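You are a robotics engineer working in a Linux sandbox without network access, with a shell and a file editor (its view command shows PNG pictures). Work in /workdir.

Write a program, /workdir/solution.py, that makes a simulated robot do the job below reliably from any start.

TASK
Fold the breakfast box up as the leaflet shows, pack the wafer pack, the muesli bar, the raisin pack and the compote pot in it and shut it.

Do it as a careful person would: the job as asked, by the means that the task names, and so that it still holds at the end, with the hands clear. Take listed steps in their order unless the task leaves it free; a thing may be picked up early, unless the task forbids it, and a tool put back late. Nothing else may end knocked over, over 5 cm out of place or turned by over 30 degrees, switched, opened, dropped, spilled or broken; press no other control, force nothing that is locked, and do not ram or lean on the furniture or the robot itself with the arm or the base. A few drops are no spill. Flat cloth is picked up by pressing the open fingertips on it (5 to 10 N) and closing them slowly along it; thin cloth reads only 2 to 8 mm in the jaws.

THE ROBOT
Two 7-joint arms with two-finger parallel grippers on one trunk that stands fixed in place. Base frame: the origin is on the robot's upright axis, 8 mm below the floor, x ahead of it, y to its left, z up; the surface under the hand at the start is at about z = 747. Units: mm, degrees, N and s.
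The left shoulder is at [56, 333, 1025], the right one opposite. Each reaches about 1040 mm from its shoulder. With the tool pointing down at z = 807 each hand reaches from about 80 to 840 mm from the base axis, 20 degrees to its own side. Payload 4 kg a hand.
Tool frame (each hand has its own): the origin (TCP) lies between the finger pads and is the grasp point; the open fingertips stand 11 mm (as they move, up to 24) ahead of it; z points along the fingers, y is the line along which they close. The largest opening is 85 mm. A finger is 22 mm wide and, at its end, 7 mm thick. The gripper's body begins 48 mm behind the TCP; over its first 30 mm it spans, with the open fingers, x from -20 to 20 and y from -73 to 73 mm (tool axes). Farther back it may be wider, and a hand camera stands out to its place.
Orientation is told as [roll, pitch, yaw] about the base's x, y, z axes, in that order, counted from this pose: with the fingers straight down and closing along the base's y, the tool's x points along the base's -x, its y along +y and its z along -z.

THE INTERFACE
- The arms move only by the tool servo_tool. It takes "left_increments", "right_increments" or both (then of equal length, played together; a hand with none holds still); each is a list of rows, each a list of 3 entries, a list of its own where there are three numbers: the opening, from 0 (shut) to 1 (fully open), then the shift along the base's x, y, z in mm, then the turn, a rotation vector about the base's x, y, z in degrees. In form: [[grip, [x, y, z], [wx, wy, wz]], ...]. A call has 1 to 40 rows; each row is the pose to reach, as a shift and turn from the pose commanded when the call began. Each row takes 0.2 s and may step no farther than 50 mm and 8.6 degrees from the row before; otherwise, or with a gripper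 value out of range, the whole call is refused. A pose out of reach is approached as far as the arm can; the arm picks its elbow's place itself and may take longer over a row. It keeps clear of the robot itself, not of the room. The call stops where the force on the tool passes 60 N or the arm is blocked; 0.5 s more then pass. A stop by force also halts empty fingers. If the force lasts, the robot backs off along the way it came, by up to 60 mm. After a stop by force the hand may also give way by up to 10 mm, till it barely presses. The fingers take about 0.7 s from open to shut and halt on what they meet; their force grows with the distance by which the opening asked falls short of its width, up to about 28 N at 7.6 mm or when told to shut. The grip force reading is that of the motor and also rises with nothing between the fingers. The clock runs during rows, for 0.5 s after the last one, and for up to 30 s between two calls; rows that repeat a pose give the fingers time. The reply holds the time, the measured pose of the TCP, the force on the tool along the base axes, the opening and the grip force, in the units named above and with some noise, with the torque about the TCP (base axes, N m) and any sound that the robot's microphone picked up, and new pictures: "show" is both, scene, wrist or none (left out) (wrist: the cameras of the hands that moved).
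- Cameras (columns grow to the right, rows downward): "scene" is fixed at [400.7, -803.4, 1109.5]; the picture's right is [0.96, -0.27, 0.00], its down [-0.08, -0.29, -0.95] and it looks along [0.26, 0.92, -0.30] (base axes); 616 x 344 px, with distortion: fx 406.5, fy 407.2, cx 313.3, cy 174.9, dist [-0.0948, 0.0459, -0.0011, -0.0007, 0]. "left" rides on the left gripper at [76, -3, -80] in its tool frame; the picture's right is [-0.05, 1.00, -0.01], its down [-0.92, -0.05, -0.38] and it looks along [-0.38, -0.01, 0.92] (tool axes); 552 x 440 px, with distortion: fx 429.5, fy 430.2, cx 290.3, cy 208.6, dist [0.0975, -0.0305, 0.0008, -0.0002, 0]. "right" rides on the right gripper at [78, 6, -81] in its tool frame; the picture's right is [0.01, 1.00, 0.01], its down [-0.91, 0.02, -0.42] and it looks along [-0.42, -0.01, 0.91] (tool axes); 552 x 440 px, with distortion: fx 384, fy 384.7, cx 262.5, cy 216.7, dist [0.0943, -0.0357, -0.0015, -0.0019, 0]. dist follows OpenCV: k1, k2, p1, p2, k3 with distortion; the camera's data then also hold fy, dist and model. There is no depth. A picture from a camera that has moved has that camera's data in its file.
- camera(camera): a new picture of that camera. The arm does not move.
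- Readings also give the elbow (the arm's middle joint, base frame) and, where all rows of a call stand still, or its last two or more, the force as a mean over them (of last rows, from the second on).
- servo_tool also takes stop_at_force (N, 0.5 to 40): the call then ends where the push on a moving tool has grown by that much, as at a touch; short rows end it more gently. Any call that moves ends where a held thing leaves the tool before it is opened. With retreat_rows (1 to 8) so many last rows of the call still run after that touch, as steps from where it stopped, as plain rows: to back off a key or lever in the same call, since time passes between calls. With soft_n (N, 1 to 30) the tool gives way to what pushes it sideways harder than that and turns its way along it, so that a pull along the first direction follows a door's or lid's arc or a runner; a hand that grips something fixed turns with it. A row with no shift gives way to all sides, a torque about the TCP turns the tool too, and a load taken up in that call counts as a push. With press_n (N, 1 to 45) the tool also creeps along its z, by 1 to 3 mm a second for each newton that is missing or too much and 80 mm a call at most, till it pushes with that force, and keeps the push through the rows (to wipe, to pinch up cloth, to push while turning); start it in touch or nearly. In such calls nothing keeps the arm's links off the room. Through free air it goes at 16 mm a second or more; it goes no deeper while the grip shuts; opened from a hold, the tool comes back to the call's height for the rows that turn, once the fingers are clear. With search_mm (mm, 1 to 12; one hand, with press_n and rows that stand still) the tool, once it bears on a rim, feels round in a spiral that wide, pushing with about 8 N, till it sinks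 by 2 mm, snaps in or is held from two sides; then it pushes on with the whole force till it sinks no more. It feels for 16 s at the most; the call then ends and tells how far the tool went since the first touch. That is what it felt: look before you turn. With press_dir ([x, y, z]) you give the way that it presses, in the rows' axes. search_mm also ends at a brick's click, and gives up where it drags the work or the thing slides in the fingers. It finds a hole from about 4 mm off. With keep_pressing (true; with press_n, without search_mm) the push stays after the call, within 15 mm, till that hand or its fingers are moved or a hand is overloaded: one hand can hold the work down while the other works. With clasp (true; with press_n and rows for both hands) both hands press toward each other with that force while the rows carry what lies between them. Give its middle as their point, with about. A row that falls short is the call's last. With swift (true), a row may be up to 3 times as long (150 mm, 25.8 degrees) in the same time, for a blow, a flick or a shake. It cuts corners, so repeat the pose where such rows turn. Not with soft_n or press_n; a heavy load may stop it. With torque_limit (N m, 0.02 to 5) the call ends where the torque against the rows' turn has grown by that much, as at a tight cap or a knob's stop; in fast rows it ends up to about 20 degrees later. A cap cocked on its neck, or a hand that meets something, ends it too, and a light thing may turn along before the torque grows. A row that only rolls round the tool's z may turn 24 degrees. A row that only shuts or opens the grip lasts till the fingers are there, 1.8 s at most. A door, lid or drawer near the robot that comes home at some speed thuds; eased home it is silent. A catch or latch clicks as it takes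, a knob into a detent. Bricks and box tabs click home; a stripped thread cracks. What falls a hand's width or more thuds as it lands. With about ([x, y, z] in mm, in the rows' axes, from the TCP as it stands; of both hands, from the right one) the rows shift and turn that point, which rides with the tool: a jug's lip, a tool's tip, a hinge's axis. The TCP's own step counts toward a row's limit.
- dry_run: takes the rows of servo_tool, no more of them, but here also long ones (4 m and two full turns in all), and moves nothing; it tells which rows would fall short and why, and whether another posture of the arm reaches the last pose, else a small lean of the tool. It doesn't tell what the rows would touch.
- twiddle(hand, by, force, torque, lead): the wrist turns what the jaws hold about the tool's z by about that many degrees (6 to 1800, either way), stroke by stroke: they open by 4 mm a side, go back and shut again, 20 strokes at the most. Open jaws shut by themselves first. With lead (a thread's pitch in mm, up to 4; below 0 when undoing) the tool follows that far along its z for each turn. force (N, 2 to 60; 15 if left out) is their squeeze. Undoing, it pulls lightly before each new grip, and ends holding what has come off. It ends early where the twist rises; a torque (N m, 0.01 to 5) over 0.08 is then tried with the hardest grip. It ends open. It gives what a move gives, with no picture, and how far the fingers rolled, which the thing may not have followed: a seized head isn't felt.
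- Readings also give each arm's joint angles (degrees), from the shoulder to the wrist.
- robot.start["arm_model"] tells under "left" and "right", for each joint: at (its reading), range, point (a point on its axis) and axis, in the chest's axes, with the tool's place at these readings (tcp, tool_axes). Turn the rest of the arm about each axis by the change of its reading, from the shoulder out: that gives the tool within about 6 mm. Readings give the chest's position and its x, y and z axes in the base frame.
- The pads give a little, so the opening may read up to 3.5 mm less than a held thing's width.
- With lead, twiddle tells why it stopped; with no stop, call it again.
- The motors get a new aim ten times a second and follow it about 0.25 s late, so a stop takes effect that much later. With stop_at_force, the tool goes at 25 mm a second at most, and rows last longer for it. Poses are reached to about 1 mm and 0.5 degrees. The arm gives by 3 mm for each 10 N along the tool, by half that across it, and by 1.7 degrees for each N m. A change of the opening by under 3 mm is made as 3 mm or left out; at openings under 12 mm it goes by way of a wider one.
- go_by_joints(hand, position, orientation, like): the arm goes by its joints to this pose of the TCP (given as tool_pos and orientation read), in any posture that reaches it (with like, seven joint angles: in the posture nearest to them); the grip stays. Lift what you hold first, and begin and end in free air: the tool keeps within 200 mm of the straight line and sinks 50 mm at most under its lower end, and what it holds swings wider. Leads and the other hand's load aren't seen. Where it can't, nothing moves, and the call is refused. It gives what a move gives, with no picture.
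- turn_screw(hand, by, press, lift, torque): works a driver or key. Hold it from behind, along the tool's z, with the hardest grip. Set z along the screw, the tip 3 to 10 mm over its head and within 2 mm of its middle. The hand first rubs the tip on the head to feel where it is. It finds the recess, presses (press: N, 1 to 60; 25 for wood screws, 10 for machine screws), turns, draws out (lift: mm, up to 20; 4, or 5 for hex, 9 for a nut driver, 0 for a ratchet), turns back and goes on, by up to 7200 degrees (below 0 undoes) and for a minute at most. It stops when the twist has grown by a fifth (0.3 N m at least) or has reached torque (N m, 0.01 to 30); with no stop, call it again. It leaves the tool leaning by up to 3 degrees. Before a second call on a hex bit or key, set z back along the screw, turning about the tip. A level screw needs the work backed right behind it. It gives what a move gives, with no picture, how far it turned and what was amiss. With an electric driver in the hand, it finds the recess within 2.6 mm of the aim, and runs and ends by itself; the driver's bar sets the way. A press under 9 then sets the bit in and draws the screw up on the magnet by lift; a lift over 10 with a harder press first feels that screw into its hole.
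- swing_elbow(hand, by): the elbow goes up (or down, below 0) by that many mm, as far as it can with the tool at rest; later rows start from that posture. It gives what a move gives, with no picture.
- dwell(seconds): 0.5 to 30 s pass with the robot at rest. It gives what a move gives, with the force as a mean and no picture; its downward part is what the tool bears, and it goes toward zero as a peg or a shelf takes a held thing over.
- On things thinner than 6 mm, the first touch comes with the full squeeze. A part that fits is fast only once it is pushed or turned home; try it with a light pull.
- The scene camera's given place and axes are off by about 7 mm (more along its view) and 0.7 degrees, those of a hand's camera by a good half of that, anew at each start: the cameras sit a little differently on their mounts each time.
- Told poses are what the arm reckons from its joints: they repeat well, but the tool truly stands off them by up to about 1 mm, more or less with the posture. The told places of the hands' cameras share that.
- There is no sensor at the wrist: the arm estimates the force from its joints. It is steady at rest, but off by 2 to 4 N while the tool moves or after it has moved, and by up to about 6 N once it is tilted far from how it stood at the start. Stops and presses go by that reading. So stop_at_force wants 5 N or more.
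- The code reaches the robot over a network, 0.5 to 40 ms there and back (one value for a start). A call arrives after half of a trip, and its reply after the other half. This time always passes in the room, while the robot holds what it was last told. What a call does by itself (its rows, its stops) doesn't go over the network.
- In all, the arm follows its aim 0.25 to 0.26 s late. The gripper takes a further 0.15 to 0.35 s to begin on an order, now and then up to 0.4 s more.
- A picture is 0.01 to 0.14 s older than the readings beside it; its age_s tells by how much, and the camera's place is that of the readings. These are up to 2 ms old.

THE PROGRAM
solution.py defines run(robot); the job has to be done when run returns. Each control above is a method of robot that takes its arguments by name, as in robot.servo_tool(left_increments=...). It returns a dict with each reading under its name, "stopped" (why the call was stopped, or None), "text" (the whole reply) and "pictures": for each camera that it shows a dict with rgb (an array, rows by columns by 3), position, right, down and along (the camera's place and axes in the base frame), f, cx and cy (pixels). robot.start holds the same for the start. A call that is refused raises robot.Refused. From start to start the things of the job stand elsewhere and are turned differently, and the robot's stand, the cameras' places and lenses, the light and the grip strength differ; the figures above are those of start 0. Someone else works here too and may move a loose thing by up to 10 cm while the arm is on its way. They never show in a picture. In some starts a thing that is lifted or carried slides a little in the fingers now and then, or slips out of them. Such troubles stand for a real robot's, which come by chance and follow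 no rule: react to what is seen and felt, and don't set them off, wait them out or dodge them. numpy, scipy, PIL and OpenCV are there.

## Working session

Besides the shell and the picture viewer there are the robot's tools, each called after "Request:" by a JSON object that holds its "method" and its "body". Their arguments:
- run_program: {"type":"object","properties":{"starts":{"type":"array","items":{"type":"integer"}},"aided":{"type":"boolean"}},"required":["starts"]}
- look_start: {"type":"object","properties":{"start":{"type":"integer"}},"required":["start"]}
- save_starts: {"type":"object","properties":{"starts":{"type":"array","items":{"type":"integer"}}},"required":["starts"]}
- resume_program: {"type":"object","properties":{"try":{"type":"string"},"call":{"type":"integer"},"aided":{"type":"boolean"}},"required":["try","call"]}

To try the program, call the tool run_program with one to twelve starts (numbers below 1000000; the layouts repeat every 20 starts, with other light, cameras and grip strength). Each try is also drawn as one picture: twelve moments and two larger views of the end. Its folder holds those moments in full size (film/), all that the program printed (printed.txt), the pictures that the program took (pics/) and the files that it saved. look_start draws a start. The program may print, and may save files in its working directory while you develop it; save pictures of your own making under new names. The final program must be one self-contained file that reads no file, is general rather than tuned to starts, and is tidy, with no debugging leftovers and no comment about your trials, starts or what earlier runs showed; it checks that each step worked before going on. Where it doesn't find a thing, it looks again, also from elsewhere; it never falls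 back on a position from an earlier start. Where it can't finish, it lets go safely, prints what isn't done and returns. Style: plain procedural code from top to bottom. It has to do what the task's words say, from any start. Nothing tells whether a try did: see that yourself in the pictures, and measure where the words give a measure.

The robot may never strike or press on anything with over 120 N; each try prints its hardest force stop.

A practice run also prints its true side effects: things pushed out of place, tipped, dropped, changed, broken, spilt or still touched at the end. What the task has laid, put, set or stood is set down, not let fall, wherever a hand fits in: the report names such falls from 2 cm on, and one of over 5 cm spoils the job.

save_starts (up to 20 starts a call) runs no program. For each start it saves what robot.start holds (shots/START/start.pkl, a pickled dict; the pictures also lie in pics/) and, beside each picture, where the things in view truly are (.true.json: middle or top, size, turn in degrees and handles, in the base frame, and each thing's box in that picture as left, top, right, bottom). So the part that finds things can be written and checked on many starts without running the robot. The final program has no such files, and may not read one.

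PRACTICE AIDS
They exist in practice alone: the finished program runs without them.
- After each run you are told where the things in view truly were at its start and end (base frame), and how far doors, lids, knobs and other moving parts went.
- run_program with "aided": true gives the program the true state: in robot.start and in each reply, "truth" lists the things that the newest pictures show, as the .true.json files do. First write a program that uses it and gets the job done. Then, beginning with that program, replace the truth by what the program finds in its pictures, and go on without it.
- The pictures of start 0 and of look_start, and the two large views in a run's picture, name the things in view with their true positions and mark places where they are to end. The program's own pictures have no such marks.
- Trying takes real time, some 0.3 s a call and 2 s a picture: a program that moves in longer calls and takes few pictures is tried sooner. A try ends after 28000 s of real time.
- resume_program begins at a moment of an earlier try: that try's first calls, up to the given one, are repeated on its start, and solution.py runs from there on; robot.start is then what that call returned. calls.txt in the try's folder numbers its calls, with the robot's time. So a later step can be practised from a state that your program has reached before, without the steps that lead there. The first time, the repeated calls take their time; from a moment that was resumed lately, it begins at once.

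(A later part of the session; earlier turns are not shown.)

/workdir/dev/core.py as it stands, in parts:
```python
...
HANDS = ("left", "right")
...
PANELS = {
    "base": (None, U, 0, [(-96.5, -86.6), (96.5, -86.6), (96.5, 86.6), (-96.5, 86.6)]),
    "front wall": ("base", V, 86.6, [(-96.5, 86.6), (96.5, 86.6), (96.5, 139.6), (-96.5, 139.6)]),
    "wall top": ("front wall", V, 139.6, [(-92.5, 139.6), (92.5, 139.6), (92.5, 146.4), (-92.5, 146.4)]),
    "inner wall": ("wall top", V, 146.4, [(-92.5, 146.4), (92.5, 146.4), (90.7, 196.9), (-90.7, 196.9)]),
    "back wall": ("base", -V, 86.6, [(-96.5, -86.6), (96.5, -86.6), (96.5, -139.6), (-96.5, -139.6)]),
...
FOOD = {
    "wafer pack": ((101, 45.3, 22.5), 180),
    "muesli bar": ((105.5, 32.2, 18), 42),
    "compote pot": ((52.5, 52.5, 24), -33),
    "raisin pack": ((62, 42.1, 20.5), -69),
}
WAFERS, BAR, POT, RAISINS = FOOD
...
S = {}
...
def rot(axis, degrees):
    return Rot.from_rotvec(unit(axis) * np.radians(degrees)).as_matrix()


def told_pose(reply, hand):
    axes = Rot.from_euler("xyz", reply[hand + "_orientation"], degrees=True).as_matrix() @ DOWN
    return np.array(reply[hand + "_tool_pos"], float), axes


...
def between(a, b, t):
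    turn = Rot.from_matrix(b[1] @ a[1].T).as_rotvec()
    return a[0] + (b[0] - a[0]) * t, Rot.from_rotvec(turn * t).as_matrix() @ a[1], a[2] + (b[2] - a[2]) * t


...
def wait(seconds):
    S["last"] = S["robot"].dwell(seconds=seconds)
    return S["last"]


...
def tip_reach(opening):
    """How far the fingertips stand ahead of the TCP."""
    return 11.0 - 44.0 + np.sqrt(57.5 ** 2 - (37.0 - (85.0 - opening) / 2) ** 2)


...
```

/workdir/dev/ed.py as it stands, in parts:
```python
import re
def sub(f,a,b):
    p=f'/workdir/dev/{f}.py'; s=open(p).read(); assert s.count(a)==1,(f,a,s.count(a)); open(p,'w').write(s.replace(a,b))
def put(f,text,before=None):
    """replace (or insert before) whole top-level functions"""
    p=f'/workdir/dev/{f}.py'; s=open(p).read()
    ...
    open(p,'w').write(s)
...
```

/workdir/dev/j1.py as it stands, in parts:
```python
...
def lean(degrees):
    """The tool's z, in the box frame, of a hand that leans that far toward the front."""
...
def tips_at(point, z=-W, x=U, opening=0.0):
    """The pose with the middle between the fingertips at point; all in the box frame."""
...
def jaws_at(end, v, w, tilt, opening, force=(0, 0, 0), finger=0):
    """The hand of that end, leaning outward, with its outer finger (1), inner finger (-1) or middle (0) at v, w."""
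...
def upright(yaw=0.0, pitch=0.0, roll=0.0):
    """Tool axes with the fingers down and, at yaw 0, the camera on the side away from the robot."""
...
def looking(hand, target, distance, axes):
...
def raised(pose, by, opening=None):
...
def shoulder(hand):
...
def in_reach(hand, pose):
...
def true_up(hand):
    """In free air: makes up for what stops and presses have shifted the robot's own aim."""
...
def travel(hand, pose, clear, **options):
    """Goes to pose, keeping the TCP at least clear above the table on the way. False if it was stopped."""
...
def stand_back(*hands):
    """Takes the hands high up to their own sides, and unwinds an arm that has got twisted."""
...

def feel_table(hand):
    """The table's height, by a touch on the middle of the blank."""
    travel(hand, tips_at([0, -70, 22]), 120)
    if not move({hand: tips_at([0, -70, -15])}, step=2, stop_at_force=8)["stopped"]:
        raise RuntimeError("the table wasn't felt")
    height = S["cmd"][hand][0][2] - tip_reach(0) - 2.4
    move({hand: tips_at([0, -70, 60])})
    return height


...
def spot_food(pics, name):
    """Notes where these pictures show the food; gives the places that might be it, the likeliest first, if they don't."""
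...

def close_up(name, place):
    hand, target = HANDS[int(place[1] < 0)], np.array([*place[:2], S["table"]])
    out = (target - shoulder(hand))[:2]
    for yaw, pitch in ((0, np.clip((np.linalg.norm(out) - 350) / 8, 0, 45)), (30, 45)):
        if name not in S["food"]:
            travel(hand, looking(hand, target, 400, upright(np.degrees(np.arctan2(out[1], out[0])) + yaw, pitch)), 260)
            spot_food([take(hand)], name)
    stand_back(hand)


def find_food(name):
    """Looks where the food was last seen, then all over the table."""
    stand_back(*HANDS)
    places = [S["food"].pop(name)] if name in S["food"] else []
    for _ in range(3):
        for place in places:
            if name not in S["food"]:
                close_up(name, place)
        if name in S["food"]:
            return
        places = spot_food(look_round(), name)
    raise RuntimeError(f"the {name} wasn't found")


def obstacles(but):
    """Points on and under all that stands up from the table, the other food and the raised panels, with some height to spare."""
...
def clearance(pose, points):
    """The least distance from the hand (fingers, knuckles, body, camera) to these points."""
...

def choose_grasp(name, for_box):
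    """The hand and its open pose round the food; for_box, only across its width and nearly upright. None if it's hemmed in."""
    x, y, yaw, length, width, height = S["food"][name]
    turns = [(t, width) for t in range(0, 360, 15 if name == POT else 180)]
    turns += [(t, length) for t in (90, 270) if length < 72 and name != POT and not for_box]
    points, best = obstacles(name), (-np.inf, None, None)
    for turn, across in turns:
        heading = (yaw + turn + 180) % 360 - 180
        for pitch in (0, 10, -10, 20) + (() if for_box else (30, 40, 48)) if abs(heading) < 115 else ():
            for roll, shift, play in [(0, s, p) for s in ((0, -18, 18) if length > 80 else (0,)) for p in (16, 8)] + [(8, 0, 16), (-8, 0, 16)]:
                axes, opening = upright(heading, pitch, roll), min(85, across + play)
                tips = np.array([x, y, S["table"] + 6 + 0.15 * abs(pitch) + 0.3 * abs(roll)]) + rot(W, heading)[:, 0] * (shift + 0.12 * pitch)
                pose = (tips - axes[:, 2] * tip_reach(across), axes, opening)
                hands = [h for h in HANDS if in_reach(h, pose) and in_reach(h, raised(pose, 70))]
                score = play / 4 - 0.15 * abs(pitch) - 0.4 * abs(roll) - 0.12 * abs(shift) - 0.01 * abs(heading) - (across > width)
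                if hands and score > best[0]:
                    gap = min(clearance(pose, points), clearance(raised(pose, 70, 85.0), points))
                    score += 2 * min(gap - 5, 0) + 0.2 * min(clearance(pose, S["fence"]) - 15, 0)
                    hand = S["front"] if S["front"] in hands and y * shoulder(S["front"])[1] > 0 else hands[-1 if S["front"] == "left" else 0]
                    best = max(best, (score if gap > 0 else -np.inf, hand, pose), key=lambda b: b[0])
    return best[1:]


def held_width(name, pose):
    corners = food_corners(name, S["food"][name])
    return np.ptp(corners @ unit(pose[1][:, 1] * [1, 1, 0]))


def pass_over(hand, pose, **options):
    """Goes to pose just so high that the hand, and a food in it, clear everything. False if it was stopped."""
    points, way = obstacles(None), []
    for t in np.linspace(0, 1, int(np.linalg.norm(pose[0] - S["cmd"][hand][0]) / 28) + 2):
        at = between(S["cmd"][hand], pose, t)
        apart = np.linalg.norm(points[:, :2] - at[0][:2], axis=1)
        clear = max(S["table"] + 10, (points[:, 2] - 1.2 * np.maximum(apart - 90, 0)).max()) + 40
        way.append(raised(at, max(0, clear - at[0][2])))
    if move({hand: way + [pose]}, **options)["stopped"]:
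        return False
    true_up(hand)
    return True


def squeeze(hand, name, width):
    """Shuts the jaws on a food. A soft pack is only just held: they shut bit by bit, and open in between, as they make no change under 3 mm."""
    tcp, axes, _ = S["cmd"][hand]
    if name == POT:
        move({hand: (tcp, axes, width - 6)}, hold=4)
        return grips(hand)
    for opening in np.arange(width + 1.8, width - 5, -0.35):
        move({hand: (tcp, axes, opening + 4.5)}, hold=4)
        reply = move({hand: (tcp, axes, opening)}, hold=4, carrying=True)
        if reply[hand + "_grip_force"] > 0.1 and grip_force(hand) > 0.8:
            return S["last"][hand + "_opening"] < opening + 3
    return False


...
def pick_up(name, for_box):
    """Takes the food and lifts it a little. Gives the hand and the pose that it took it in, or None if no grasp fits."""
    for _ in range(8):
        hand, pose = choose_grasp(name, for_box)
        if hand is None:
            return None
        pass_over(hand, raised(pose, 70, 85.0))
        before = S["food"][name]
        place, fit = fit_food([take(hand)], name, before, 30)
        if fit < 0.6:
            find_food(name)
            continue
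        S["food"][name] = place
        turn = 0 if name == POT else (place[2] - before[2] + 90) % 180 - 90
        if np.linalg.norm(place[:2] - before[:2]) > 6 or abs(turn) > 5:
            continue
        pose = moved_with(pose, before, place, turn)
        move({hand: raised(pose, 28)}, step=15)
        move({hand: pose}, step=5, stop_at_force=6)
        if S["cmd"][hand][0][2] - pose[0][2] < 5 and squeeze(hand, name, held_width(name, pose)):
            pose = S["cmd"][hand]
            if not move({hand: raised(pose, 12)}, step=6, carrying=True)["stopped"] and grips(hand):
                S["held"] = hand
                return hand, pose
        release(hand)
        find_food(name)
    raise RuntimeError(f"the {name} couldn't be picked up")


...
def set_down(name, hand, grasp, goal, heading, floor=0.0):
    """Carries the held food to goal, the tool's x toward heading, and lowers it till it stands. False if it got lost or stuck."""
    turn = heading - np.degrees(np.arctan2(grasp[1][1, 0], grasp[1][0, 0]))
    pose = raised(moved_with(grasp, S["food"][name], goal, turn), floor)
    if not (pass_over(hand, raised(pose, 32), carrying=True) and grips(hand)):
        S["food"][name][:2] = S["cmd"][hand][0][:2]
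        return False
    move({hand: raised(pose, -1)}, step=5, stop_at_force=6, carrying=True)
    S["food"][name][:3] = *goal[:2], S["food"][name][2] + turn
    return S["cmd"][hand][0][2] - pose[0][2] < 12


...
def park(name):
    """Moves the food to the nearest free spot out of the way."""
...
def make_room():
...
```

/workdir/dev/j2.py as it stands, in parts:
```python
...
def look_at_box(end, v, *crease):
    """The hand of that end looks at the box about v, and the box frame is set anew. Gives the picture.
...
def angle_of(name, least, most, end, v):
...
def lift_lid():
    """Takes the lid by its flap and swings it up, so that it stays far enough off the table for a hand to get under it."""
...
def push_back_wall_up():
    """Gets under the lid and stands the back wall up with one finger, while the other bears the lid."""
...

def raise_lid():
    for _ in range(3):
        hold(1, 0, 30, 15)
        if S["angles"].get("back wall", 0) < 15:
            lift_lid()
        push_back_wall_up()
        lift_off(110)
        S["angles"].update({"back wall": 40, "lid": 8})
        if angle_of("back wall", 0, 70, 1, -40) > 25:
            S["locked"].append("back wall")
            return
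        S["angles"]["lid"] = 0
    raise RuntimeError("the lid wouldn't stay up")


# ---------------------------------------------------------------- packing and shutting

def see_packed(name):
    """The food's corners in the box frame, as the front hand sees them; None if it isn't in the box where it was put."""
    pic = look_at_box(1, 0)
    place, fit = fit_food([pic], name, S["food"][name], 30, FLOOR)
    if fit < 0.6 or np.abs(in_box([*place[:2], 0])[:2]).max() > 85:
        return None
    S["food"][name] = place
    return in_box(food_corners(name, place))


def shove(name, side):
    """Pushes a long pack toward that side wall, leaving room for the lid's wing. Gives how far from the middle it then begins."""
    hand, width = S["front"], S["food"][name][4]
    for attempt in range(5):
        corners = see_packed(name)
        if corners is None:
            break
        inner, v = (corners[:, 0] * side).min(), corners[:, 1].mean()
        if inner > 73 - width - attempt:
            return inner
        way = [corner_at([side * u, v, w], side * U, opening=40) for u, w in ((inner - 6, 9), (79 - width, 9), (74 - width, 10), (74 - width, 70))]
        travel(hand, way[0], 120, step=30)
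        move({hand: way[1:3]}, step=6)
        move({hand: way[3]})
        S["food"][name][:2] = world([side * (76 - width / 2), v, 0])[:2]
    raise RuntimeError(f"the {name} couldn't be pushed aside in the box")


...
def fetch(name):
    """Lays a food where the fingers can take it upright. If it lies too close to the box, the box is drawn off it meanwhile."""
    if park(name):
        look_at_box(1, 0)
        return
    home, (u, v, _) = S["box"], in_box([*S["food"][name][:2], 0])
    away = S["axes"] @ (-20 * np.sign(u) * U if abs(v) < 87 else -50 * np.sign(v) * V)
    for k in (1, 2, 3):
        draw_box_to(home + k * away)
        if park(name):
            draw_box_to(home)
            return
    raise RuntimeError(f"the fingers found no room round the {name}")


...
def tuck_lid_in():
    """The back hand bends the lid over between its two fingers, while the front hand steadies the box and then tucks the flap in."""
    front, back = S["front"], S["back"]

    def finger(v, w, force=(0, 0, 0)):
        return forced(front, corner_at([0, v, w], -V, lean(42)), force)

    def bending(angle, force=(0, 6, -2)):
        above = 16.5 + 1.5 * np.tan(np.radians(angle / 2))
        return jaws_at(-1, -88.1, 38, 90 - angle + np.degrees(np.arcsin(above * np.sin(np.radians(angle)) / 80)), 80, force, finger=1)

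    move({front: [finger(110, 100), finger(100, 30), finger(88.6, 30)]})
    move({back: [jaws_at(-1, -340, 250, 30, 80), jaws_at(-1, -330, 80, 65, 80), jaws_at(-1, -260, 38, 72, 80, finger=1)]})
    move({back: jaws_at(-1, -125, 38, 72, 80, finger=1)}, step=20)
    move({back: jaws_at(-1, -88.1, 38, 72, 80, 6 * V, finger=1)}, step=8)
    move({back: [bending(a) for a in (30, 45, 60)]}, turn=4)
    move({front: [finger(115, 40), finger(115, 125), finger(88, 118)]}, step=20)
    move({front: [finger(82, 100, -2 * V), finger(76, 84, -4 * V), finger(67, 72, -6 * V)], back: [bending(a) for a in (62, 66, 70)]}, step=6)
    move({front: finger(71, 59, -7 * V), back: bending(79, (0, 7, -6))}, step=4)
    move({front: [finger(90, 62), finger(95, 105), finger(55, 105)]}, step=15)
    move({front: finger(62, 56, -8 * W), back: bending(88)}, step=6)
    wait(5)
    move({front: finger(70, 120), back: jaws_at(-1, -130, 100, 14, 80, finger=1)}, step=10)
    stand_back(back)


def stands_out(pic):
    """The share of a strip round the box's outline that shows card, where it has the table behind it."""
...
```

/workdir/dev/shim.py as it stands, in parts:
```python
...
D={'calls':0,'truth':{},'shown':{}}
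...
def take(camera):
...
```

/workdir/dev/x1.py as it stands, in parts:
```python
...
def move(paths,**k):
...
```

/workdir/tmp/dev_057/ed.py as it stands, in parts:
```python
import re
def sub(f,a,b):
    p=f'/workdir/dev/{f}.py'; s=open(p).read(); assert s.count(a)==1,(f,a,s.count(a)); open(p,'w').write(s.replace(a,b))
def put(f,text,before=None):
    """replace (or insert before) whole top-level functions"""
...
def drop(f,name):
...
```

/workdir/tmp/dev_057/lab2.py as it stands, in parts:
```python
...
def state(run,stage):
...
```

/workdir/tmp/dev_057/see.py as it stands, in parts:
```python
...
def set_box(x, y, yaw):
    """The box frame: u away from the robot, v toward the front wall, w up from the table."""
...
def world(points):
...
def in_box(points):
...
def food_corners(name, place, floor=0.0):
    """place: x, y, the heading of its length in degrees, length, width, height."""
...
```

```bash
cd /workdir && for r in 061_start45 061_start40 061_start43 058_start33 058_start22 058_start39; do grep 'm tuck_lid_in' runs/$r/log.txt | tail -5 | head -4| cut -c1-135; echo; done
```

```text
m tuck_lid_in:17<shut_lid:2 c584 t=1032 l[-1.8, 69.5, 76.6] F[3, 6, 0] o0.0 g30 r[-1.0, -51.1, 60.5] F[-3, -2, 3] o80.5 g3
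m tuck_lid_in:18<shut_lid:2 c585 t=1033 l[-2.8, 72.4, 62.6] F[2, 6, -2] o0.0 g30 r[-1.0, -47.4, 57.1] F[-4, -4, 9] o81.7 g7
m tuck_lid_in:19<shut_lid:2 c587 t=1036 l[-0.2, 60.7, 109.4] F[0, 2, -4] o0.0 g30
m tuck_lid_in:20<shut_lid:2 c588 t=1039 l[-0.9, 65.0, 67.5] F[-2, -1, 19] o0.0 g29 r[-2.6, -43.7, 48.8] F[-2, 0, 1] o79.6 g1

m tuck_lid_in:17<shut_lid:2 c580 t=1024 l[-1.3, 69.8, 77.2] F[1, 8, 1] o0.0 g25 r[-1.1, -52.6, 59.9] F[-1, -4, 2] o80.5 g3
m tuck_lid_in:18<shut_lid:2 c581 t=1025 l[-2.0, 72.4, 62.4] F[0, 7, -1] o0.0 g24 r[-1.0, -49.6, 57.3] F[-4, -4, 6] o81.9 g7
m tuck_lid_in:19<shut_lid:2 c583 t=1028 l[0.4, 60.2, 109.8] F[0, 4, 0] o0.0 g25
m tuck_lid_in:20<shut_lid:2 c584 t=1030 l[-1.2, 68.0, 57.2] F[1, 1, 0] o0.0 g24 r[-0.8, -44.9, 47.2] F[-1, -1, -1] o79.1 g0

m tuck_lid_in:17<shut_lid:2 c723 t=1244 l[-1.4, 69.1, 77.2] F[-1, 4, 0] o0.0 g32 r[-1.3, -52.6, 61.3] F[-1, -5, 2] o85.1 g5
m tuck_lid_in:18<shut_lid:2 c725 t=1247 l[-1.3, 71.4, 61.8] F[0, 6, -2] o0.0 g32 r[-0.8, -48.0, 57.4] F[-3, -8, 11] o81.2 g8
m tuck_lid_in:19<shut_lid:2 c726 t=1249 l[0.3, 58.9, 110.1] F[-3, 2, 1] o0.0 g32
m tuck_lid_in:20<shut_lid:2 c727 t=1251 l[-0.9, 66.4, 57.4] F[0, 0, 2] o0.0 g31 r[-2.0, -43.6, 46.6] F[1, -3, -1] o79.2 g0

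m tuck_lid_in:17<shut_lid:2 c714 t=1184 l[-0.7, 69.3, 76.9] F[2, 5, 1] o0.0 g20 r[-1.3, -52.2, 60.2] F[-2, -4, 3] o81.5 g2
m tuck_lid_in:18<shut_lid:2 c715 t=1186 l[-1.4, 72.6, 62.4] F[2, 5, -3] o0.0 g20 r[-1.3, -49.7, 57.2] F[-1, -5, 7] o82.9 g7
m tuck_lid_in:19<shut_lid:2 c717 t=1189 l[-0.6, 60.1, 109.5] F[1, 0, 0] o0.0 g20
m tuck_lid_in:20<shut_lid:2 c718 t=1192 l[-0.9, 68.4, 56.3] F[0, 0, 1] o0.0 g20 r[-1.2, -44.1, 47.5] F[1, 0, 0] o80.1 g0

m tuck_lid_in:17<shut_lid:2 c642 t=1096 r[-0.9, 70.5, 76.4] F[1, 4, 0] o0.0 g18 l[-1.8, -53.1, 59.5] F[-1, -6, 3] o81.2 g3
m tuck_lid_in:18<shut_lid:2 c643 t=1097 r[-1.4, 73.5, 62.5] F[0, 3, -1] o0.0 g18 l[-1.8, -49.6, 56.1] F[0, -6, 10] o83.2 g7
m tuck_lid_in:19<shut_lid:2 c644 t=1100 r[-0.3, 60.3, 109.7] F[0, -2, 0] o0.0 g18
m tuck_lid_in:20<shut_lid:2 c646 t=1103 r[-0.6, 67.5, 56.7] F[0, -1, 2] o0.0 g18 l[-0.9, -44.5, 47.2] F[0, -2, 0] o79.6 g0

m tuck_lid_in:17<shut_lid:2 c683 t=1130 l[-0.3, 70.7, 77.2] F[0, 8, 2] o0.0 g24 r[0.1, -52.9, 60.3] F[-2, -4, 2] o81.2 g2
m tuck_lid_in:18<shut_lid:2 c684 t=1131 l[-1.0, 73.7, 62.8] F[0, 8, -2] o0.0 g24 r[-0.2, -50.0, 56.5] F[-2, -5, 7] o82.8 g7
m tuck_lid_in:19<shut_lid:2 c686 t=1134 l[-0.4, 60.2, 109.9] F[-3, 6, 2] o0.0 g24
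m tuck_lid_in:20<shut_lid:2 c687 t=1136 l[-0.8, 67.6, 57.4] F[-4, 2, 2] o0.0 g24 r[-0.9, -45.1, 49.0] F[-2, -1, 0] o80.4 g0
```

```bash
cd /workdir && cp -r dev tmp/dev_061 && cat > tmp/p1.py <<'E'
import sys; sys.path.insert(0,'/workdir/dev')
from ed import *
put('j1','''def heading_of(pose):
    return np.degrees(np.arctan2(pose[1][1, 0], pose[1][0, 0]))
''',before='looking')
put('j1','''def pass_over(hand, pose, **options):
    """Goes to pose just so high that the hand, and a food in it, clear everything. False if it was stopped."""
    here, points, way = S["cmd"][hand], obstacles(None), []
    turn = heading_of(pose) - heading_of(here)
    for t in np.linspace(0, 1, int(max(np.linalg.norm(pose[0] - here[0]) / 28, abs(turn) / 90)) + 2):
        tcp, axes, opening = between(here, (pose[0], rot(W, -turn) @ pose[1], pose[2]), t)
        apart = np.linalg.norm(points[:, :2] - tcp[:2], axis=1)
        clear = max(S["table"] + 10, (points[:, 2] - 1.2 * np.maximum(apart - 90, 0)).max()) + 40
        way.append((tcp + max(0, clear - tcp[2]) * W, rot(W, turn * t) @ axes, opening))
    if move({hand: way + [pose]}, **options)["stopped"]:
        return False
    true_up(hand)
    return True
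''')
sub('j1','turn = heading - np.degrees(np.arctan2(grasp[1][1, 0], grasp[1][0, 0]))','turn = heading - heading_of(grasp)')
put('j1','''def look_from_behind(v, w):
    """A picture of the box about that point, taken slantwise from its back."""
    hand = S["back"]
    travel(hand, looking(hand, world([0, v, w]), 480, tips_at([0, 0, 0], lean(-55) + 0.3 * U)[1]), 260)
    pic = take(hand)
    stand_back(hand)
    return pic
''',before='feel_table')
sub('j1','''    """Looks where the food was last seen, then all over the table."""''','''    """Looks where the food was last seen, then under the raised lid, then all over the table."""''')
sub('j1','''                close_up(name, place)
        if name in S["food"]:
''','''                close_up(name, place)
        if name not in S["food"] and S["angles"].get("back wall"):
            spot_food([look_from_behind(-110, 0)], name)
        if name in S["food"]:
''')
sub('j1','''            for roll, shift, play in [(0, s, p) for s in ((0, -18, 18) if length > 80 else (0,)) for p in (16, 8)] + [(8, 0, 16), (-8, 0, 16)]:
''','''            for roll, shift, play in itertools.product((0, 8, -8, 16, -16), (0, -18, 18) if length > 80 else (0,), (16, 8)):
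''')
sub('core','import re\n','import itertools\nimport re\n')
put('j2','''def take_front_wall():
    travel(S["front"], jaws_at(1, 83, 36, 0, 30), 130, step=30)
    move({S["front"]: jaws_at(1, 83, 36, 0, 0)}, hold=4)


def leave_front_wall():
    pose = S["cmd"][S["front"]]
    move({S["front"]: raised(pose, 0, 30)}, hold=4)
    move({S["front"]: raised(pose, 75, 30)})


def lid_is_up():
    S["locked"] = [name for name in S["locked"] if name != "back wall"]
    S["angles"].update({"back wall": 40, "lid": 8})
    angle = angle_of("back wall", 0, 70, 1, -40)
    S["angles"]["lid"] = min(angle / 5, 8)
    S["locked"].append("back wall")
    return angle > 25
''',before='raise_lid')
put('j2','''def raise_lid():
    for _ in range(3):
        take_front_wall()
        look_at_box(-1, -60)
        if S["angles"].get("back wall", 0) < 15:
            lift_lid()
        push_back_wall_up()
        leave_front_wall()
        if lid_is_up():
            return
    raise RuntimeError("the lid wouldn't stay up")


def draw_box_to(place):
    look_at_box(1, 0)
    take_front_wall()
    set_box(*place)
    move({S["front"]: jaws_at(1, 83, 36, 0, 0)}, step=8, turn=2)
    leave_front_wall()
    look_at_box(1, 0)
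    stand_back(S["front"])


def is_shut():
    """Whether no card shows past the outline of a shut box, seen from the front and from the back."""
    S["angles"].update({"back wall": 88, "lid": 92, "flap": 88, "far back ear": 90, "near back ear": 90})
    S["locked"] = list(PANELS)
    pic = look_at_box(1, 0)
    stand_back(S["front"])
    return max(stands_out(pic), stands_out(look_from_behind(0, 50))) < 0.04


def shut_lid():
    if not lid_is_up():
        raise_lid()
    for _ in range(4):
        pressed_home = tuck_lid_in()
        wait(10)
        if is_shut() and pressed_home:
            return
    raise RuntimeError("the lid wouldn't stay shut")
''')
sub('j2','for k in (1, 2, 3):','for k in range(1, 5):')
sub('j2','''        if corners is None:
            find_food(name)
''','''        if corners is None:
            lid_is_up()
            find_food(name)
''')
sub('j2','''    """The back hand bends the lid over between its two fingers, while the front hand steadies the box and then tucks the flap in."""''',
'''    """The back hand bends the lid over between its two fingers, while the front hand steadies the box and then tucks the flap in.
    Tells whether the lid was felt to go right down."""''')
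sub('j2','''    wait(5)
    move({front: finger(70, 120), back: jaws_at(-1, -130, 100, 14, 80, finger=1)}, step=10)
    stand_back(back)
''','''    short = told_pose(wait(5), front)[0][2] - finger(62, 56)[0][2]
    move({front: finger(70, 120), back: jaws_at(-1, -130, 100, 14, 80, finger=1)}, step=10)
    stand_back(back)
    return short < 2
''')
E
python3 tmp/p1.py && grep -h 'm tuck_lid_in:20' runs/05[3-8]*/log.txt | awk '{print $7}' | tr -d ']' | sort -n | tr '\n' ' '
```

```text
55.8 56.0 56.1 56.1 56.2 56.2 56.2 56.2 56.2 56.3 56.3 56.4 56.4 56.4 56.4 56.6 56.6 56.6 56.7 56.7 56.8 56.8 56.8 56.8 56.9 56.9 56.9 56.9 57.0 57.0 57.0 57.0 57.0 57.0 57.1 57.1 57.1 57.1 57.2 57.3 57.3 57.3 57.3 57.4 57.4 57.4 57.4 57.4 57.4 57.4 57.5 57.5 57.6 57.6 57.6 57.7 57.8 57.8 
```

```bash
cd /workdir && cat > tmp/p2.py <<'E'
import sys; sys.path.insert(0,'/workdir/dev')
from ed import *
put('j1','''def choose_grasp(name, for_box):
    """The hand and its open pose round the food; for_box, only across its width and nearly upright. None if it's hemmed in."""
    x, y, yaw, length, width, _ = S["food"][name]
    turns = [(t, width) for t in range(0, 360, 15 if name == POT else 180)]
    turns += [(t, length) for t in (90, 270) if length < 72 and name != POT and not for_box]
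    pitches, rolls = ((0, 10, -10, 20), (0,)) if for_box else ((0, 10, -10, 20, 30, 40, 48), (0, 8, -8, 16, -16))
    points, best = obstacles(name), (-np.inf, None, None)
    for (turn, across), pitch, roll, shift, play in itertools.product(turns, pitches, rolls, (0, -18, 18) if length > 80 else (0,), (16, 8)):
        heading = (yaw + turn + 180) % 360 - 180
        score = play / 4 - 0.15 * abs(pitch) - 0.4 * abs(roll) - 0.12 * abs(shift) - 0.01 * abs(heading) - (across > width)
        if abs(heading) > 115 or score <= best[0]:
            continue
        axes, opening = upright(heading, pitch, roll), min(85, across + play)
        height = 6 + 0.15 * abs(pitch) + (opening / 2 + 4) * np.sin(np.radians(abs(roll)))
        tips = np.array([x, y, S["table"] + height]) + rot(W, heading)[:, 0] * (shift + 0.12 * pitch)
        pose = (tips - axes[:, 2] * tip_reach(across), axes, opening)
        hands = [h for h in HANDS if in_reach(h, pose) and in_reach(h, raised(pose, 70))]
        gap = min(clearance(pose, points), clearance(raised(pose, 70, 85.0), points))
        score += 2 * min(gap - 5, 0) + 0.2 * min(clearance(pose, S["fence"]) - 15, 0)
        if hands and gap > 0 and score > best[0]:
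            best = score, max(hands, key=lambda h: y * shoulder(h)[1]), pose
    return best[1:]
''')
drop('j1','held_width')
sub('j1','squeeze(hand, name, held_width(name, pose))','squeeze(hand, name)')
sub('j1','def squeeze(hand, name, width):','def squeeze(hand, name):')
sub('j1','''    tcp, axes, _ = S["cmd"][hand]
    if name == POT:''','''    tcp, axes, _ = S["cmd"][hand]
    width = np.ptp(food_corners(name, S["food"][name]) @ axes[:, 1])
    if name == POT:''')
E
python3 - <<'E'
import numpy as np
for w,h in ((32,18),(45,22.5),(42,20.5),(52,24)):
    for roll in (8,12,16):
        s=np.sin(np.radians(roll)); o=w+8; mid=6+(o/2+4)*s
        print(w,h,roll,'mid',round(mid,1),'low corner open',round(mid-(o/2+7)*s,1),'upper tip at contact',round(mid+w/2*s,1))
E
```

```text
32 18 8 mid 9.3 low corner open 5.6 upper tip at contact 11.6
32 18 12 mid 11.0 low corner open 5.4 upper tip at contact 14.3
32 18 16 mid 12.6 low corner open 5.2 upper tip at contact 17.0
45 22.5 8 mid 10.2 low corner open 5.6 upper tip at contact 13.4
45 22.5 12 mid 12.3 low corner open 5.4 upper tip at contact 17.0
45 22.5 16 mid 14.4 low corner open 5.2 upper tip at contact 20.6
42 20.5 8 mid 10.0 low corner open 5.6 upper tip at contact 13.0
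42 20.5 12 mid 12.0 low corner open 5.4 upper tip at contact 16.4
42 20.5 16 mid 14.0 low corner open 5.2 upper tip at contact 19.8
52 24 8 mid 10.7 low corner open 5.6 upper tip at contact 14.4
52 24 12 mid 13.1 low corner open 5.4 upper tip at contact 18.5
52 24 16 mid 15.4 low corner open 5.2 upper tip at contact 22.5
```

```bash
cd /workdir && sed -i 's/(0, 8, -8, 16, -16))/(0, 7, -7, 14, -14))/; s/        height = 6 + 0.15 \* abs(pitch) + .*$/        height = 6 + 0.15 * abs(pitch) + 0.33 * abs(roll)/' tmp/p2.py && python3 tmp/p2.py && ./F choose_grasp squeeze | head -50 && cp dev/x1.py dev/xs.py && cat > dev/x1.py <<'E'
_prod=itertools.product
class itertools:
    @staticmethod
    def product(t,p,r,s,pl):
        if len(r)>1:
            D['k']=D.get('k',0)+1
            return _prod(t,p,(14 if S['box'][0]%2>1 else -14,),s,(8,))
        return _prod(t,p,r,s,pl)
def make_room2():
    make_room()
    for n in FOOD: park(n)
STEPS=[survey,make_room2]
E
./M -e x1 && cat > tmp/cov.py <<'E'
exec(open('/workdir/dev/lab2.py').read())
state('061_start40','raise_lid'); set_box(*S['box'])
rng=np.random.default_rng(0); goal={WAFERS:(-55,0,90),BAR:(62,0,90),RAISINS:(7,-49,0),POT:(7,18,0)}
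F=dict(S['food']); S['food']={}
for n in goal:
    ok=[];t=time.time()
    while len(ok)<25:
        p=F[n].copy(); p[:2]=world([*rng.uniform(-70,70,2),0])[:2]; p[2]=rng.uniform(0,180); c=in_box(food_corners(n,p))
        if np.abs(c[:,0]).max()>94 or np.abs(c[:,1]).max()>78: continue
        if any(cv2.intersectConvexConvex(cv2.convexHull(c[:,:2].astype('f')),cv2.convexHull(in_box(food_corners(m,q))[:,:2].astype('f')))[0]>0 for m,q in S['food'].items() if m!=n): continue
        S['food'][n]=p; ok.append(choose_grasp(n,False)[0] is not None)
    print(n,np.mean(ok),(time.time()-t)/25)
    p[:2]=world([*goal[n][:2],0])[:2]; p[2]=goal[n][2]; S['food'][n]=p
E
python3 tmp/cov.py
```

```text
def choose_grasp(name, for_box):
    """The hand and its open pose round the food; for_box, only across its width and nearly upright. None if it's hemmed in."""
    x, y, yaw, length, width, _ = S["food"][name]
    turns = [(t, width) for t in range(0, 360, 15 if name == POT else 180)]
    turns += [(t, length) for t in (90, 270) if length < 72 and name != POT and not for_box]
    pitches, rolls = ((0, 10, -10, 20), (0,)) if for_box else ((0, 10, -10, 20, 30, 40, 48), (0, 7, -7, 14, -14))
    points, best = obstacles(name), (-np.inf, None, None)
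    for (turn, across), pitch, roll, shift, play in itertools.product(turns, pitches, rolls, (0, -18, 18) if length > 80 else (0,), (16, 8)):
        heading = (yaw + turn + 180) % 360 - 180
        score = play / 4 - 0.15 * abs(pitch) - 0.4 * abs(roll) - 0.12 * abs(shift) - 0.01 * abs(heading) - (across > width)
        if abs(heading) > 115 or score <= best[0]:
            continue
        axes, opening = upright(heading, pitch, roll), min(85, across + play)
        height = 6 + 0.15 * abs(pitch) + 0.33 * abs(roll)
        tips = np.array([x, y, S["table"] + height]) + rot(W, heading)[:, 0] * (shift + 0.12 * pitch)
        pose = (tips - axes[:, 2] * tip_reach(across), axes, opening)
        hands = [h for h in HANDS if in_reach(h, pose) and in_reach(h, raised(pose, 70))]
        gap = min(clearance(pose, points), clearance(raised(pose, 70, 85.0), points))
        score += 2 * min(gap - 5, 0) + 0.2 * min(clearance(pose, S["fence"]) - 15, 0)
        if hands and gap > 0 and score > best[0]:
            best = score, max(hands, key=lambda h: y * shoulder(h)[1]), pose
    return best[1:]

def squeeze(hand, name):
    """Shuts the jaws on a food. A soft pack is only just held: they shut bit by bit, and open in between, as they make no change under 3 mm."""
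    tcp, axes, _ = S["cmd"][hand]
    width = np.ptp(food_corners(name, S["food"][name]) @ axes[:, 1])
    if name == POT:
        move({hand: (tcp, axes, width - 6)}, hold=4)
        return grips(hand)
    for opening in np.arange(width + 1.8, width - 5, -0.35):
        move({hand: (tcp, axes, opening + 4.5)}, hold=4)
        reply = move({hand: (tcp, axes, opening)}, hold=4, carrying=True)
        if reply[hand + "_grip_force"] > 0.1 and grip_force(hand) > 0.8:
            return S["last"][hand + "_opening"] < opening + 3
    return False

wafer pack 0.96 0.10728839874267578
muesli bar 1.0 0.1704912281036377
raisin pack 1.0 0.3132929706573486
compote pot 1.0 3.7704436111450197
```

Request:
{"method": "run_program", "body": {"starts": [20,21,23], "aided": true}}

```text
start 20: the program ran to its end; ended at 1178 s after 858 calls; force stops 0; side effects: none; picture: runs/062_start20/film.png
truly, at the start (base frame, mm): breakfast box middle [575.0, 158.0, 749.0], turned 160.0 degrees; wafer pack middle [576.0, 552.0, 759.0], turned 95.0 degrees; breakfast box inside top [575.0, 156.0, 750.0], turned 160.0 degrees; muesli bar middle [598.0, -304.0, 756.0], turned -143.0 degrees; raisin pack middle [443.0, 451.0, 757.0], turned -25.0 degrees; compote pot middle [802.0, -235.0, 760.0], turned 172.0 degrees; breakfast box lid middle [499.0, -50.0, 749.0], turned to 0.0 degrees (shut 90.0, open 0.0); breakfast box left lid wing middle [604.0, -92.0, 749.0], turned to 0.0 degrees (shut 90.0, open 0.0); breakfast box lid flap middle [464.0, -147.0, 749.0], turned to 0.0 degrees (shut 90.0, open 0.0); breakfast box back wall middle [536.0, 51.0, 749.0], turned to -0.0 degrees (shut 90.0, open 0.0); breakfast box left back ear middle [652.0, 10.0, 749.0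], turned to 0.0 degrees (shut 90.0, open 0.0); breakfast box right lid wing middle [392.0, -15.0, 749.0], turned to 0.0 degrees (shut 90.0, open 0.0); breakfast box right front ear middle [498.0, 306.0, 749.0], turned to -0.0 degrees (shut 90.0, open 0.0); breakfast box inner wall middle [634.0, 320.0, 749.0], turned to -0.0 degrees (shut 90.0, open 0.0); breakfast box wall top middle [624.0, 292.0, 749.0], turned to -0.0 degrees (shut 90.0, open 0.0); breakfast box front wall middle [614.0, 264.0, 749.0], turned to -0.0 degrees (shut 90.0, open 0.0)
truly, at the end (base frame, mm): breakfast box middle [575.0, 158.0, 749.0], turned 160.0 degrees; wafer pack middle [576.0, 552.0, 759.0], turned 95.0 degrees; breakfast box inside top [575.0, 156.0, 751.0], turned 160.0 degrees; muesli bar middle [696.0, -347.0, 756.0], turned 180.0 degrees; raisin pack middle [449.0, 394.0, 757.0], turned -25.0 degrees; compote pot middle [802.0, -235.0, 760.0], turned 172.0 degrees; short divider middle [614.0, -560.0, 771.0], turned 4.0 degrees; long divider middle [617.0, -599.0, 771.0], turned 4.0 degrees; breakfast box right front ear middle [498.0, 306.0, 749.0], turned to -0.0 degrees (shut 90.0, open 0.0); short divider middle [619.0, -637.0, 771.0], turned 4.0 degrees; divider holder middle [619.0, -637.0, 755.0], turned -86.0 degrees; long divider middle [622.0, -676.0, 771.0], turned 4.0 degrees; breakfast box inner wall middle [634.0, 320.0, 749.0], turned to -0.0 degrees (shut 90.0, open 0.0); breakfast box wall top middle [624.0, 292.0, 749.0], turned to -0.0 degrees (shut 90.0, open 0.0); short divider middle [625.0, -714.0, 771.0], turned 4.0 degrees; breakfast box front wall middle [614.0, 264.0, 749.0], turned to -0.0 degrees (shut 90.0, open 0.0)
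truly, parts that move: breakfast box lid turns from 90 (shut) to 0 (open) degrees: 0 at the start, 0 to 0 on the way, -0 at the end; breakfast box left lid wing turns from 90 (shut) to 0 (open) degrees: 0 at the start, 0 to 0 on the way, 0 at the end; breakfast box lid flap turns from 90 (shut) to 0 (open) degrees: 0 at the start, 0 to 0 on the way, 0 at the end; breakfast box back wall turns from 90 (shut) to 0 (open) degrees: -0 at the start, -0 to -0 on the way, 0 at the end; breakfast box left back ear turns from 90 (shut) to 0 (open) degrees: 0 at the start, 0 to 0 on the way, 0 at the end; breakfast box right lid wing turns from 90 (shut) to 0 (open) degrees: 0 at the start, 0 to 0 on the way, 0 at the end; breakfast box right front ear turns from 90 (shut) to 0 (open) degrees: -0 at the start, -0 to -0 on the way, -0 at the end; breakfast box inner wall turns from 90 (shut) to 0 (open) degrees: -0 at the start, -0 to -0 on the way, -0 at the end

start 21: the program ran to its end; ended at 843 s after 584 calls; force stops 0; side effects: none; picture: runs/062_start21/film.png
truly, at the start (base frame, mm): breakfast box middle [554.0, 64.0, 745.0], turned 177.0 degrees; wafer pack middle [447.0, 438.0, 755.0], turned 170.0 degrees; breakfast box inside top [554.0, 62.0, 746.0], turned 177.0 degrees; muesli bar middle [472.0, 310.0, 753.0], turned 39.0 degrees; raisin pack middle [430.0, -298.0, 753.0], turned 115.0 degrees; compote pot middle [550.0, -362.0, 755.0], turned -54.0 degrees; breakfast box lid middle [544.0, -157.0, 745.0], turned to 0.0 degrees (shut 90.0, open 0.0); breakfast box right lid wing middle [432.0, -156.0, 745.0], turned to 0.0 degrees (shut 90.0, open 0.0); breakfast box lid flap middle [540.0, -260.0, 745.0], turned to 0.0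 degrees (shut 90.0, open 0.0); breakfast box back wall middle [549.0, -49.0, 745.0], turned to -0.0 degrees (shut 90.0, open 0.0); breakfast box right front ear middle [436.0, 182.0, 745.0], turned to -0.0 degrees (shut 90.0, open 0.0); breakfast box left lid wing middle [657.0, -165.0, 745.0], turned to 0.0 degrees (shut 90.0, open 0.0); breakfast box right back ear middle [426.0, -43.0, 745.0], turned to 0.0 degrees (shut 90.0, open 0.0); breakfast box right side middle [431.0, 69.0, 745.0], turned to 0.0 degrees (shut 90.0, open 0.0); breakfast box front wall middle [559.0, 177.0, 745.0], turned to -0.0 degrees (shut 90.0, open 0.0); breakfast box wall top middle [560.0, 207.0, 745.0], turned to -0.0 degrees (shut 90.0, open 0.0)
truly, at the end (base frame, mm): breakfast box middle [554.0, 64.0, 745.0], turned 177.0 degrees; wafer pack middle [451.0, 462.0, 755.0], turned 170.0 degrees; breakfast box inside top [554.0, 62.0, 746.0], turned 177.0 degrees; muesli bar middle [472.0, 310.0, 753.0], turned 39.0 degrees; raisin pack middle [430.0, -298.0, 753.0], turned 115.0 degrees; compote pot middle [550.0, -362.0, 755.0], turned -54.0 degrees; short divider middle [581.0, -534.0, 769.0], turned -3.0 degrees; long divider middle [579.0, -577.0, 769.0], turned -3.0 degrees; short divider middle [577.0, -620.0, 769.0], turned -3.0 degrees; divider holder middle [577.0, -620.0, 752.0], turned -93.0 degrees; long divider middle [575.0, -663.0, 769.0], turned -3.0 degrees; breakfast box lid flap middle [540.0, -260.0, 745.0], turned to 0.0 degrees (shut 90.0, open 0.0); breakfast box inner wall middle [562.0, 236.0, 745.0], turned to 0.0 degrees (shut 90.0, open 0.0); short divider middle [600.0, -749.0, 765.0], turned 7.0 degrees; breakfast box wall top middle [560.0,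 207.0, 745.0], turned to 0.0 degrees (shut 90.0, open 0.0); breakfast box right front ear middle [436.0, 182.0, 745.0], turned to -0.0 degrees (shut 90.0, open 0.0)
truly, parts that move: breakfast box lid turns from 90 (shut) to 0 (open) degrees: 0 at the start, 0 to 0 on the way, -0 at the end; breakfast box right lid wing turns from 90 (shut) to 0 (open) degrees: 0 at the start, 0 to 0 on the way, 0 at the end; breakfast box lid flap turns from 90 (shut) to 0 (open) degrees: 0 at the start, 0 to 0 on the way, 0 at the end; breakfast box back wall turns from 90 (shut) to 0 (open) degrees: -0 at the start, -0 to -0 on the way, 0 at the end; breakfast box right front ear turns from 90 (shut) to 0 (open) degrees: -0 at the start, -0 to -0 on the way, -0 at the end; breakfast box left lid wing turns from 90 (shut) to 0 (open) degrees: 0 at the start, 0 to 0 on the way, 0 at the end; breakfast box right back ear turns from 90 (shut) to 0 (open) degrees: 0 at the start, 0 to 0 on the way, 0 at the end; breakfast box right side turns from 90 (shut) to 0 (open) degrees: 0 at the start, 0 to 0 on the way, 0 at the end

start 23: the program ran to its end; ended at 1120 s after 646 calls; force stops 0; side effects: none; picture: runs/062_start23/film.png
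truly, at the start (base frame, mm): breakfast box middle [610.0, 12.0, 738.0], turned 175.0 degrees; wafer pack middle [527.0, 334.0, 747.0], turned 56.0 degrees; breakfast box inside top [610.0, 10.0, 739.0], turned 175.0 degrees; muesli bar middle [707.0, 378.0, 746.0], turned -127.0 degrees; raisin pack middle [609.0, -487.0, 746.0], turned 120.0 degrees; compote pot middle [736.0, -391.0, 749.0], turned 65.0 degrees; breakfast box right front ear middle [498.0, 135.0, 738.0], turned to -0.0 degrees (shut 90.0, open 0.0); breakfast box inner wall middle [626.0, 183.0, 738.0], turned to -0.0 degrees (shut 90.0, open 0.0); breakfast box wall top middle [623.0, 154.0, 738.0], turned to -0.0 degrees (shut 90.0, open 0.0); breakfast box front wall middle [621.0, 124.0, 738.0], turned to -0.0 degrees (shut 90.0, open 0.0); breakfast box right side middle [487.0, 23.0, 738.0], turned to 0.0 degrees (shut 90.0, open 0.0); breakfast box right lid wing middle [477.0, -201.0, 738.0], turned to 0.0 degrees (shut 90.0, open 0.0); breakfast box lid flap middle [579.0, -312.0, 738.0], turned to 0.0 degrees (shut 90.0, open 0.0); breakfast box left front ear middle [743.0, 112.0, 738.0], turned to -0.0 degrees (shut 90.0, open 0.0); breakfast box lid middle [589.0, -209.0, 738.0], turned to 0.0 degrees (shut 90.0, open 0.0); breakfast box right back ear middle [477.0, -89.0, 738.0], turned to 0.0 degrees (shut 90.0, open 0.0)
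truly, at the end (base frame, mm): breakfast box middle [610.0, 11.0, 738.0], turned 175.0 degrees; wafer pack middle [594.0, 485.0, 747.0], turned 0.0 degrees; breakfast box inside top [610.0, 10.0, 739.0], turned 175.0 degrees; muesli bar middle [706.0, 379.0, 746.0], turned -127.0 degrees; raisin pack middle [609.0, -487.0, 746.0], turned 120.0 degrees; compote pot middle [736.0, -391.0, 749.0], turned 65.0 degrees; short divider middle [578.0, -655.0, 760.0], turned -3.0 degrees; breakfast box lid flap middle [580.0, -312.0, 738.0], turned to 0.0 degrees (shut 90.0, open 0.0); long divider middle [575.0, -694.0, 760.0], turned -3.0 degrees; short divider middle [573.0, -733.0, 760.0], turned -3.0 degrees; divider holder middle [573.0, -733.0, 744.0], turned -93.0 degrees; breakfast box right lid wing middle [477.0, -202.0, 738.0], turned to 0.0 degrees (shut 90.0, open 0.0); long divider middle [571.0, -773.0, 760.0], turned -3.0 degrees; breakfast box lid middle [590.0, -209.0, 738.0], turned to -0.0 degrees (shut 90.0, open 0.0)
truly, parts that move: breakfast box right front ear turns from 90 (shut) to 0 (open) degrees: -0 at the start, -0 to -0 on the way, 0 at the end; breakfast box inner wall turns from 90 (shut) to 0 (open) degrees: -0 at the start, -0 to -0 on the way, -0 at the end; breakfast box wall top turns from 90 (shut) to 0 (open) degrees: -0 at the start, -0 to -0 on the way, -0 at the end; breakfast box front wall turns from 90 (shut) to 0 (open) degrees: -0 at the start, -0 to -0 on the way, 0 at the end; breakfast box right side turns from 90 (shut) to 0 (open) degrees: 0 at the start, 0 to 0 on the way, 0 at the end; breakfast box right lid wing turns from 90 (shut) to 0 (open) degrees: 0 at the start, 0 to 0 on the way, 0 at the end; breakfast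 box lid flap turns from 90 (shut) to 0 (open) degrees: 0 at the start, 0 to 0 on the way, 0 at the end; breakfast box left front ear turns from 90 (shut) to 0 (open) degrees: -0 at the start, -0 to -0 on the way, 0 at the end
```

```bash
cd /workdir && WD=120 ./G 'squeeze:(9|5|6)|pick_up:(1[89]|2)|^XX|^f pick' 062_start23 | grep -v 'squeeze:8' | head -50 | cut -c1-110
```

```text
# 062_start23
f pick_up:8<park:3 c38 wafer  q=1.20 [525, 335, 56, 96, 43] uv[-114.2, 314.8] err [-1.8, 1.2] w-1.7
m pick_up:18<park:3 c40 t=93 l[-114.1, 315.6, 12.1] F[-1, -1, 0] o52.4 g0
m squeeze:9<pick_up:19 c42 t=96 l[-114.2, 315.6, 11.8] F[-1, -1, 0] o49.2 g0
m squeeze:9<pick_up:19 c44 t=100 l[-114.2, 315.6, 11.8] F[-1, -1, 0] o49.2 g0
m squeeze:9<pick_up:19 c46 t=103 l[-114.2, 315.6, 11.6] F[-1, -1, 0] o48.4 g0
m squeeze:9<pick_up:19 c48 t=107 l[-114.2, 315.6, 11.7] F[-1, -1, 0] o48.4 g0
m squeeze:9<pick_up:19 c50 t=110 l[-114.2, 315.6, 11.7] F[-1, -1, 0] o48.4 g0
m squeeze:9<pick_up:19 c52 t=114 l[-114.3, 315.7, 11.4] F[-1, -1, 0] o47.2 g0
m squeeze:9<pick_up:19 c54 t=117 l[-114.3, 315.7, 11.5] F[-1, -1, 0] o47.2 g0
m squeeze:9<pick_up:19 c56 t=121 l[-114.3, 315.7, 11.5] F[-1, -1, 0] o47.2 g0
m squeeze:9<pick_up:19 c58 t=124 l[-114.3, 315.7, 11.4] F[-1, -1, 0] o46.4 g0
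m squeeze:9<pick_up:19 c60 t=128 l[-114.3, 315.7, 11.4] F[-1, -1, 0] o46.4 g0
m squeeze:9<pick_up:19 c62 t=131 l[-114.3, 315.7, 11.3] F[-1, -1, 0] o46.4 g0
m squeeze:9<pick_up:19 c70 t=141 l[-114.3, 315.7, 11.1] F[-1, -1, 0] o45.2 g0
m squeeze:9<pick_up:19 c72 t=144 l[-114.3, 315.7, 11.2] F[-1, -1, 0] o45.2 g0
m squeeze:9<pick_up:19 c74 t=148 l[-114.3, 315.7, 11.2] F[-1, -1, 0] o45.2 g0
m squeeze:9<pick_up:19 c76 t=151 l[-114.4, 315.7, 11.0] F[-1, -1, 0] o44.4 g0
m squeeze:9<pick_up:19 c84 t=161 l[-114.4, 315.7, 11.1] F[-1, -1, 0] o44.4 g0
m squeeze:9<pick_up:19 c92 t=170 l[-114.4, 315.7, 10.9] F[-1, -1, 0] o43.2 g0
m squeeze:9<pick_up:19 c94 t=174 l[-114.4, 315.7, 10.9] F[-1, -1, 0] o43.2 g0
m squeeze:9<pick_up:19 c102 t=184 l[-114.4, 315.7, 10.9] F[-1, -1, 0] o43.2 g0
m squeeze:9<pick_up:19 c110 t=194 l[-114.4, 315.7, 10.8] F[-1, -1, 0] o42.4 g0
m release:2<pick_up:24 c111 t=195 l[-114.1, 315.6, 12.2] F[-1, -1, 0] o51.1 g0
m release:4<pick_up:24 c112 t=197 l[-115.1, 315.7, 82.2] F[0, 1, 0] o51.1 g0
f pick_up:8<park:3 c119 wafer  q=1.21 [592, 366, 56, 96, 43] uv[-50.6, 351.7] err [-1.0, 1.0] w-1.7
m pick_up:18<park:3 c121 t=217 l[-50.9, 352.0, 12.0] F[-2, 0, 2] o51.1 g0
m squeeze:9<pick_up:19 c123 t=220 l[-51.0, 352.1, 11.7] F[-2, 0, 2] o49.2 g0
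m squeeze:9<pick_up:19 c131 t=230 l[-51.0, 352.1, 11.7] F[-2, 1, 2] o49.2 g0
m squeeze:9<pick_up:19 c133 t=234 l[-51.0, 352.1, 11.7] F[-2, 0, 2] o49.2 g0
m squeeze:9<pick_up:19 c135 t=238 l[-51.0, 352.1, 11.4] F[-2, 0, 2] o48.0 g0
m squeeze:9<pick_up:19 c137 t=241 l[-51.0, 352.1, 11.4] F[-2, 0, 2] o48.0 g0
m squeeze:9<pick_up:19 c139 t=245 l[-51.0, 352.1, 11.3] F[-2, 0, 2] o47.2 g0
m squeeze:9<pick_up:19 c141 t=248 l[-51.0, 352.1, 11.3] F[-2, 0, 2] o47.2 g0
m squeeze:9<pick_up:19 c143 t=252 l[-51.0, 352.1, 11.3] F[-2, 0, 2] o47.2 g0
m squeeze:9<pick_up:19 c145 t=255 l[-51.1, 352.1, 11.2] F[-2, 0, 2] o46.4 g1
m pick_up:21<park:3 c152 t=262 l[-50.7, 352.0, 23.4] F[1, 0, 1] o46.0 g0
m release:2<pick_up:24 c159 t=270 l[-50.3, 351.8, 25.3] F[1, 0, 1] o55.2 g0
m release:4<pick_up:24 c160 t=272 l[-50.3, 352.0, 94.2] F[0, 0, 1] o55.2 g0
f pick_up:8<park:3 c166 wafer  q=1.21 [591, 366, 56, 96, 43] uv[-51.4, 352.0] err [-1.8, 0.4] w-1.7
m pick_up:18<park:3 c168 t=289 l[-51.3, 351.7, 12.2] F[-1, -1, 1] o51.1 g0
m squeeze:9<pick_up:19 c170 t=292 l[-51.4, 351.9, 11.9] F[-2, -1, 1] o49.2 g0
m squeeze:9<pick_up:19 c172 t=296 l[-51.4, 351.9, 11.9] F[-2, -1, 1] o49.2 g0
m squeeze:9<pick_up:19 c174 t=299 l[-51.4, 351.9, 11.7] F[-2, -1, 1] o48.4 g0
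m squeeze:9<pick_up:19 c176 t=303 l[-51.4, 351.9, 11.7] F[-2, -1, 1] o48.4 g0
m squeeze:9<pick_up:19 c178 t=306 l[-51.4, 351.9, 11.7] F[-2, -1, 1] o48.4 g0
m squeeze:9<pick_up:19 c180 t=310 l[-51.4, 351.9, 11.5] F[-2, -1, 1] o47.2 g0
m squeeze:9<pick_up:19 c182 t=313 l[-51.4, 351.9, 11.5] F[-2, -1, 1] o47.2 g0
m squeeze:9<pick_up:19 c184 t=317 l[-51.4, 351.9, 11.5] F[-2, -1, 1] o47.2 g0
m squeeze:9<pick_up:19 c186 t=320 l[-51.5, 351.9, 11.4] F[-2, -1, 1] o46.4 g1
```

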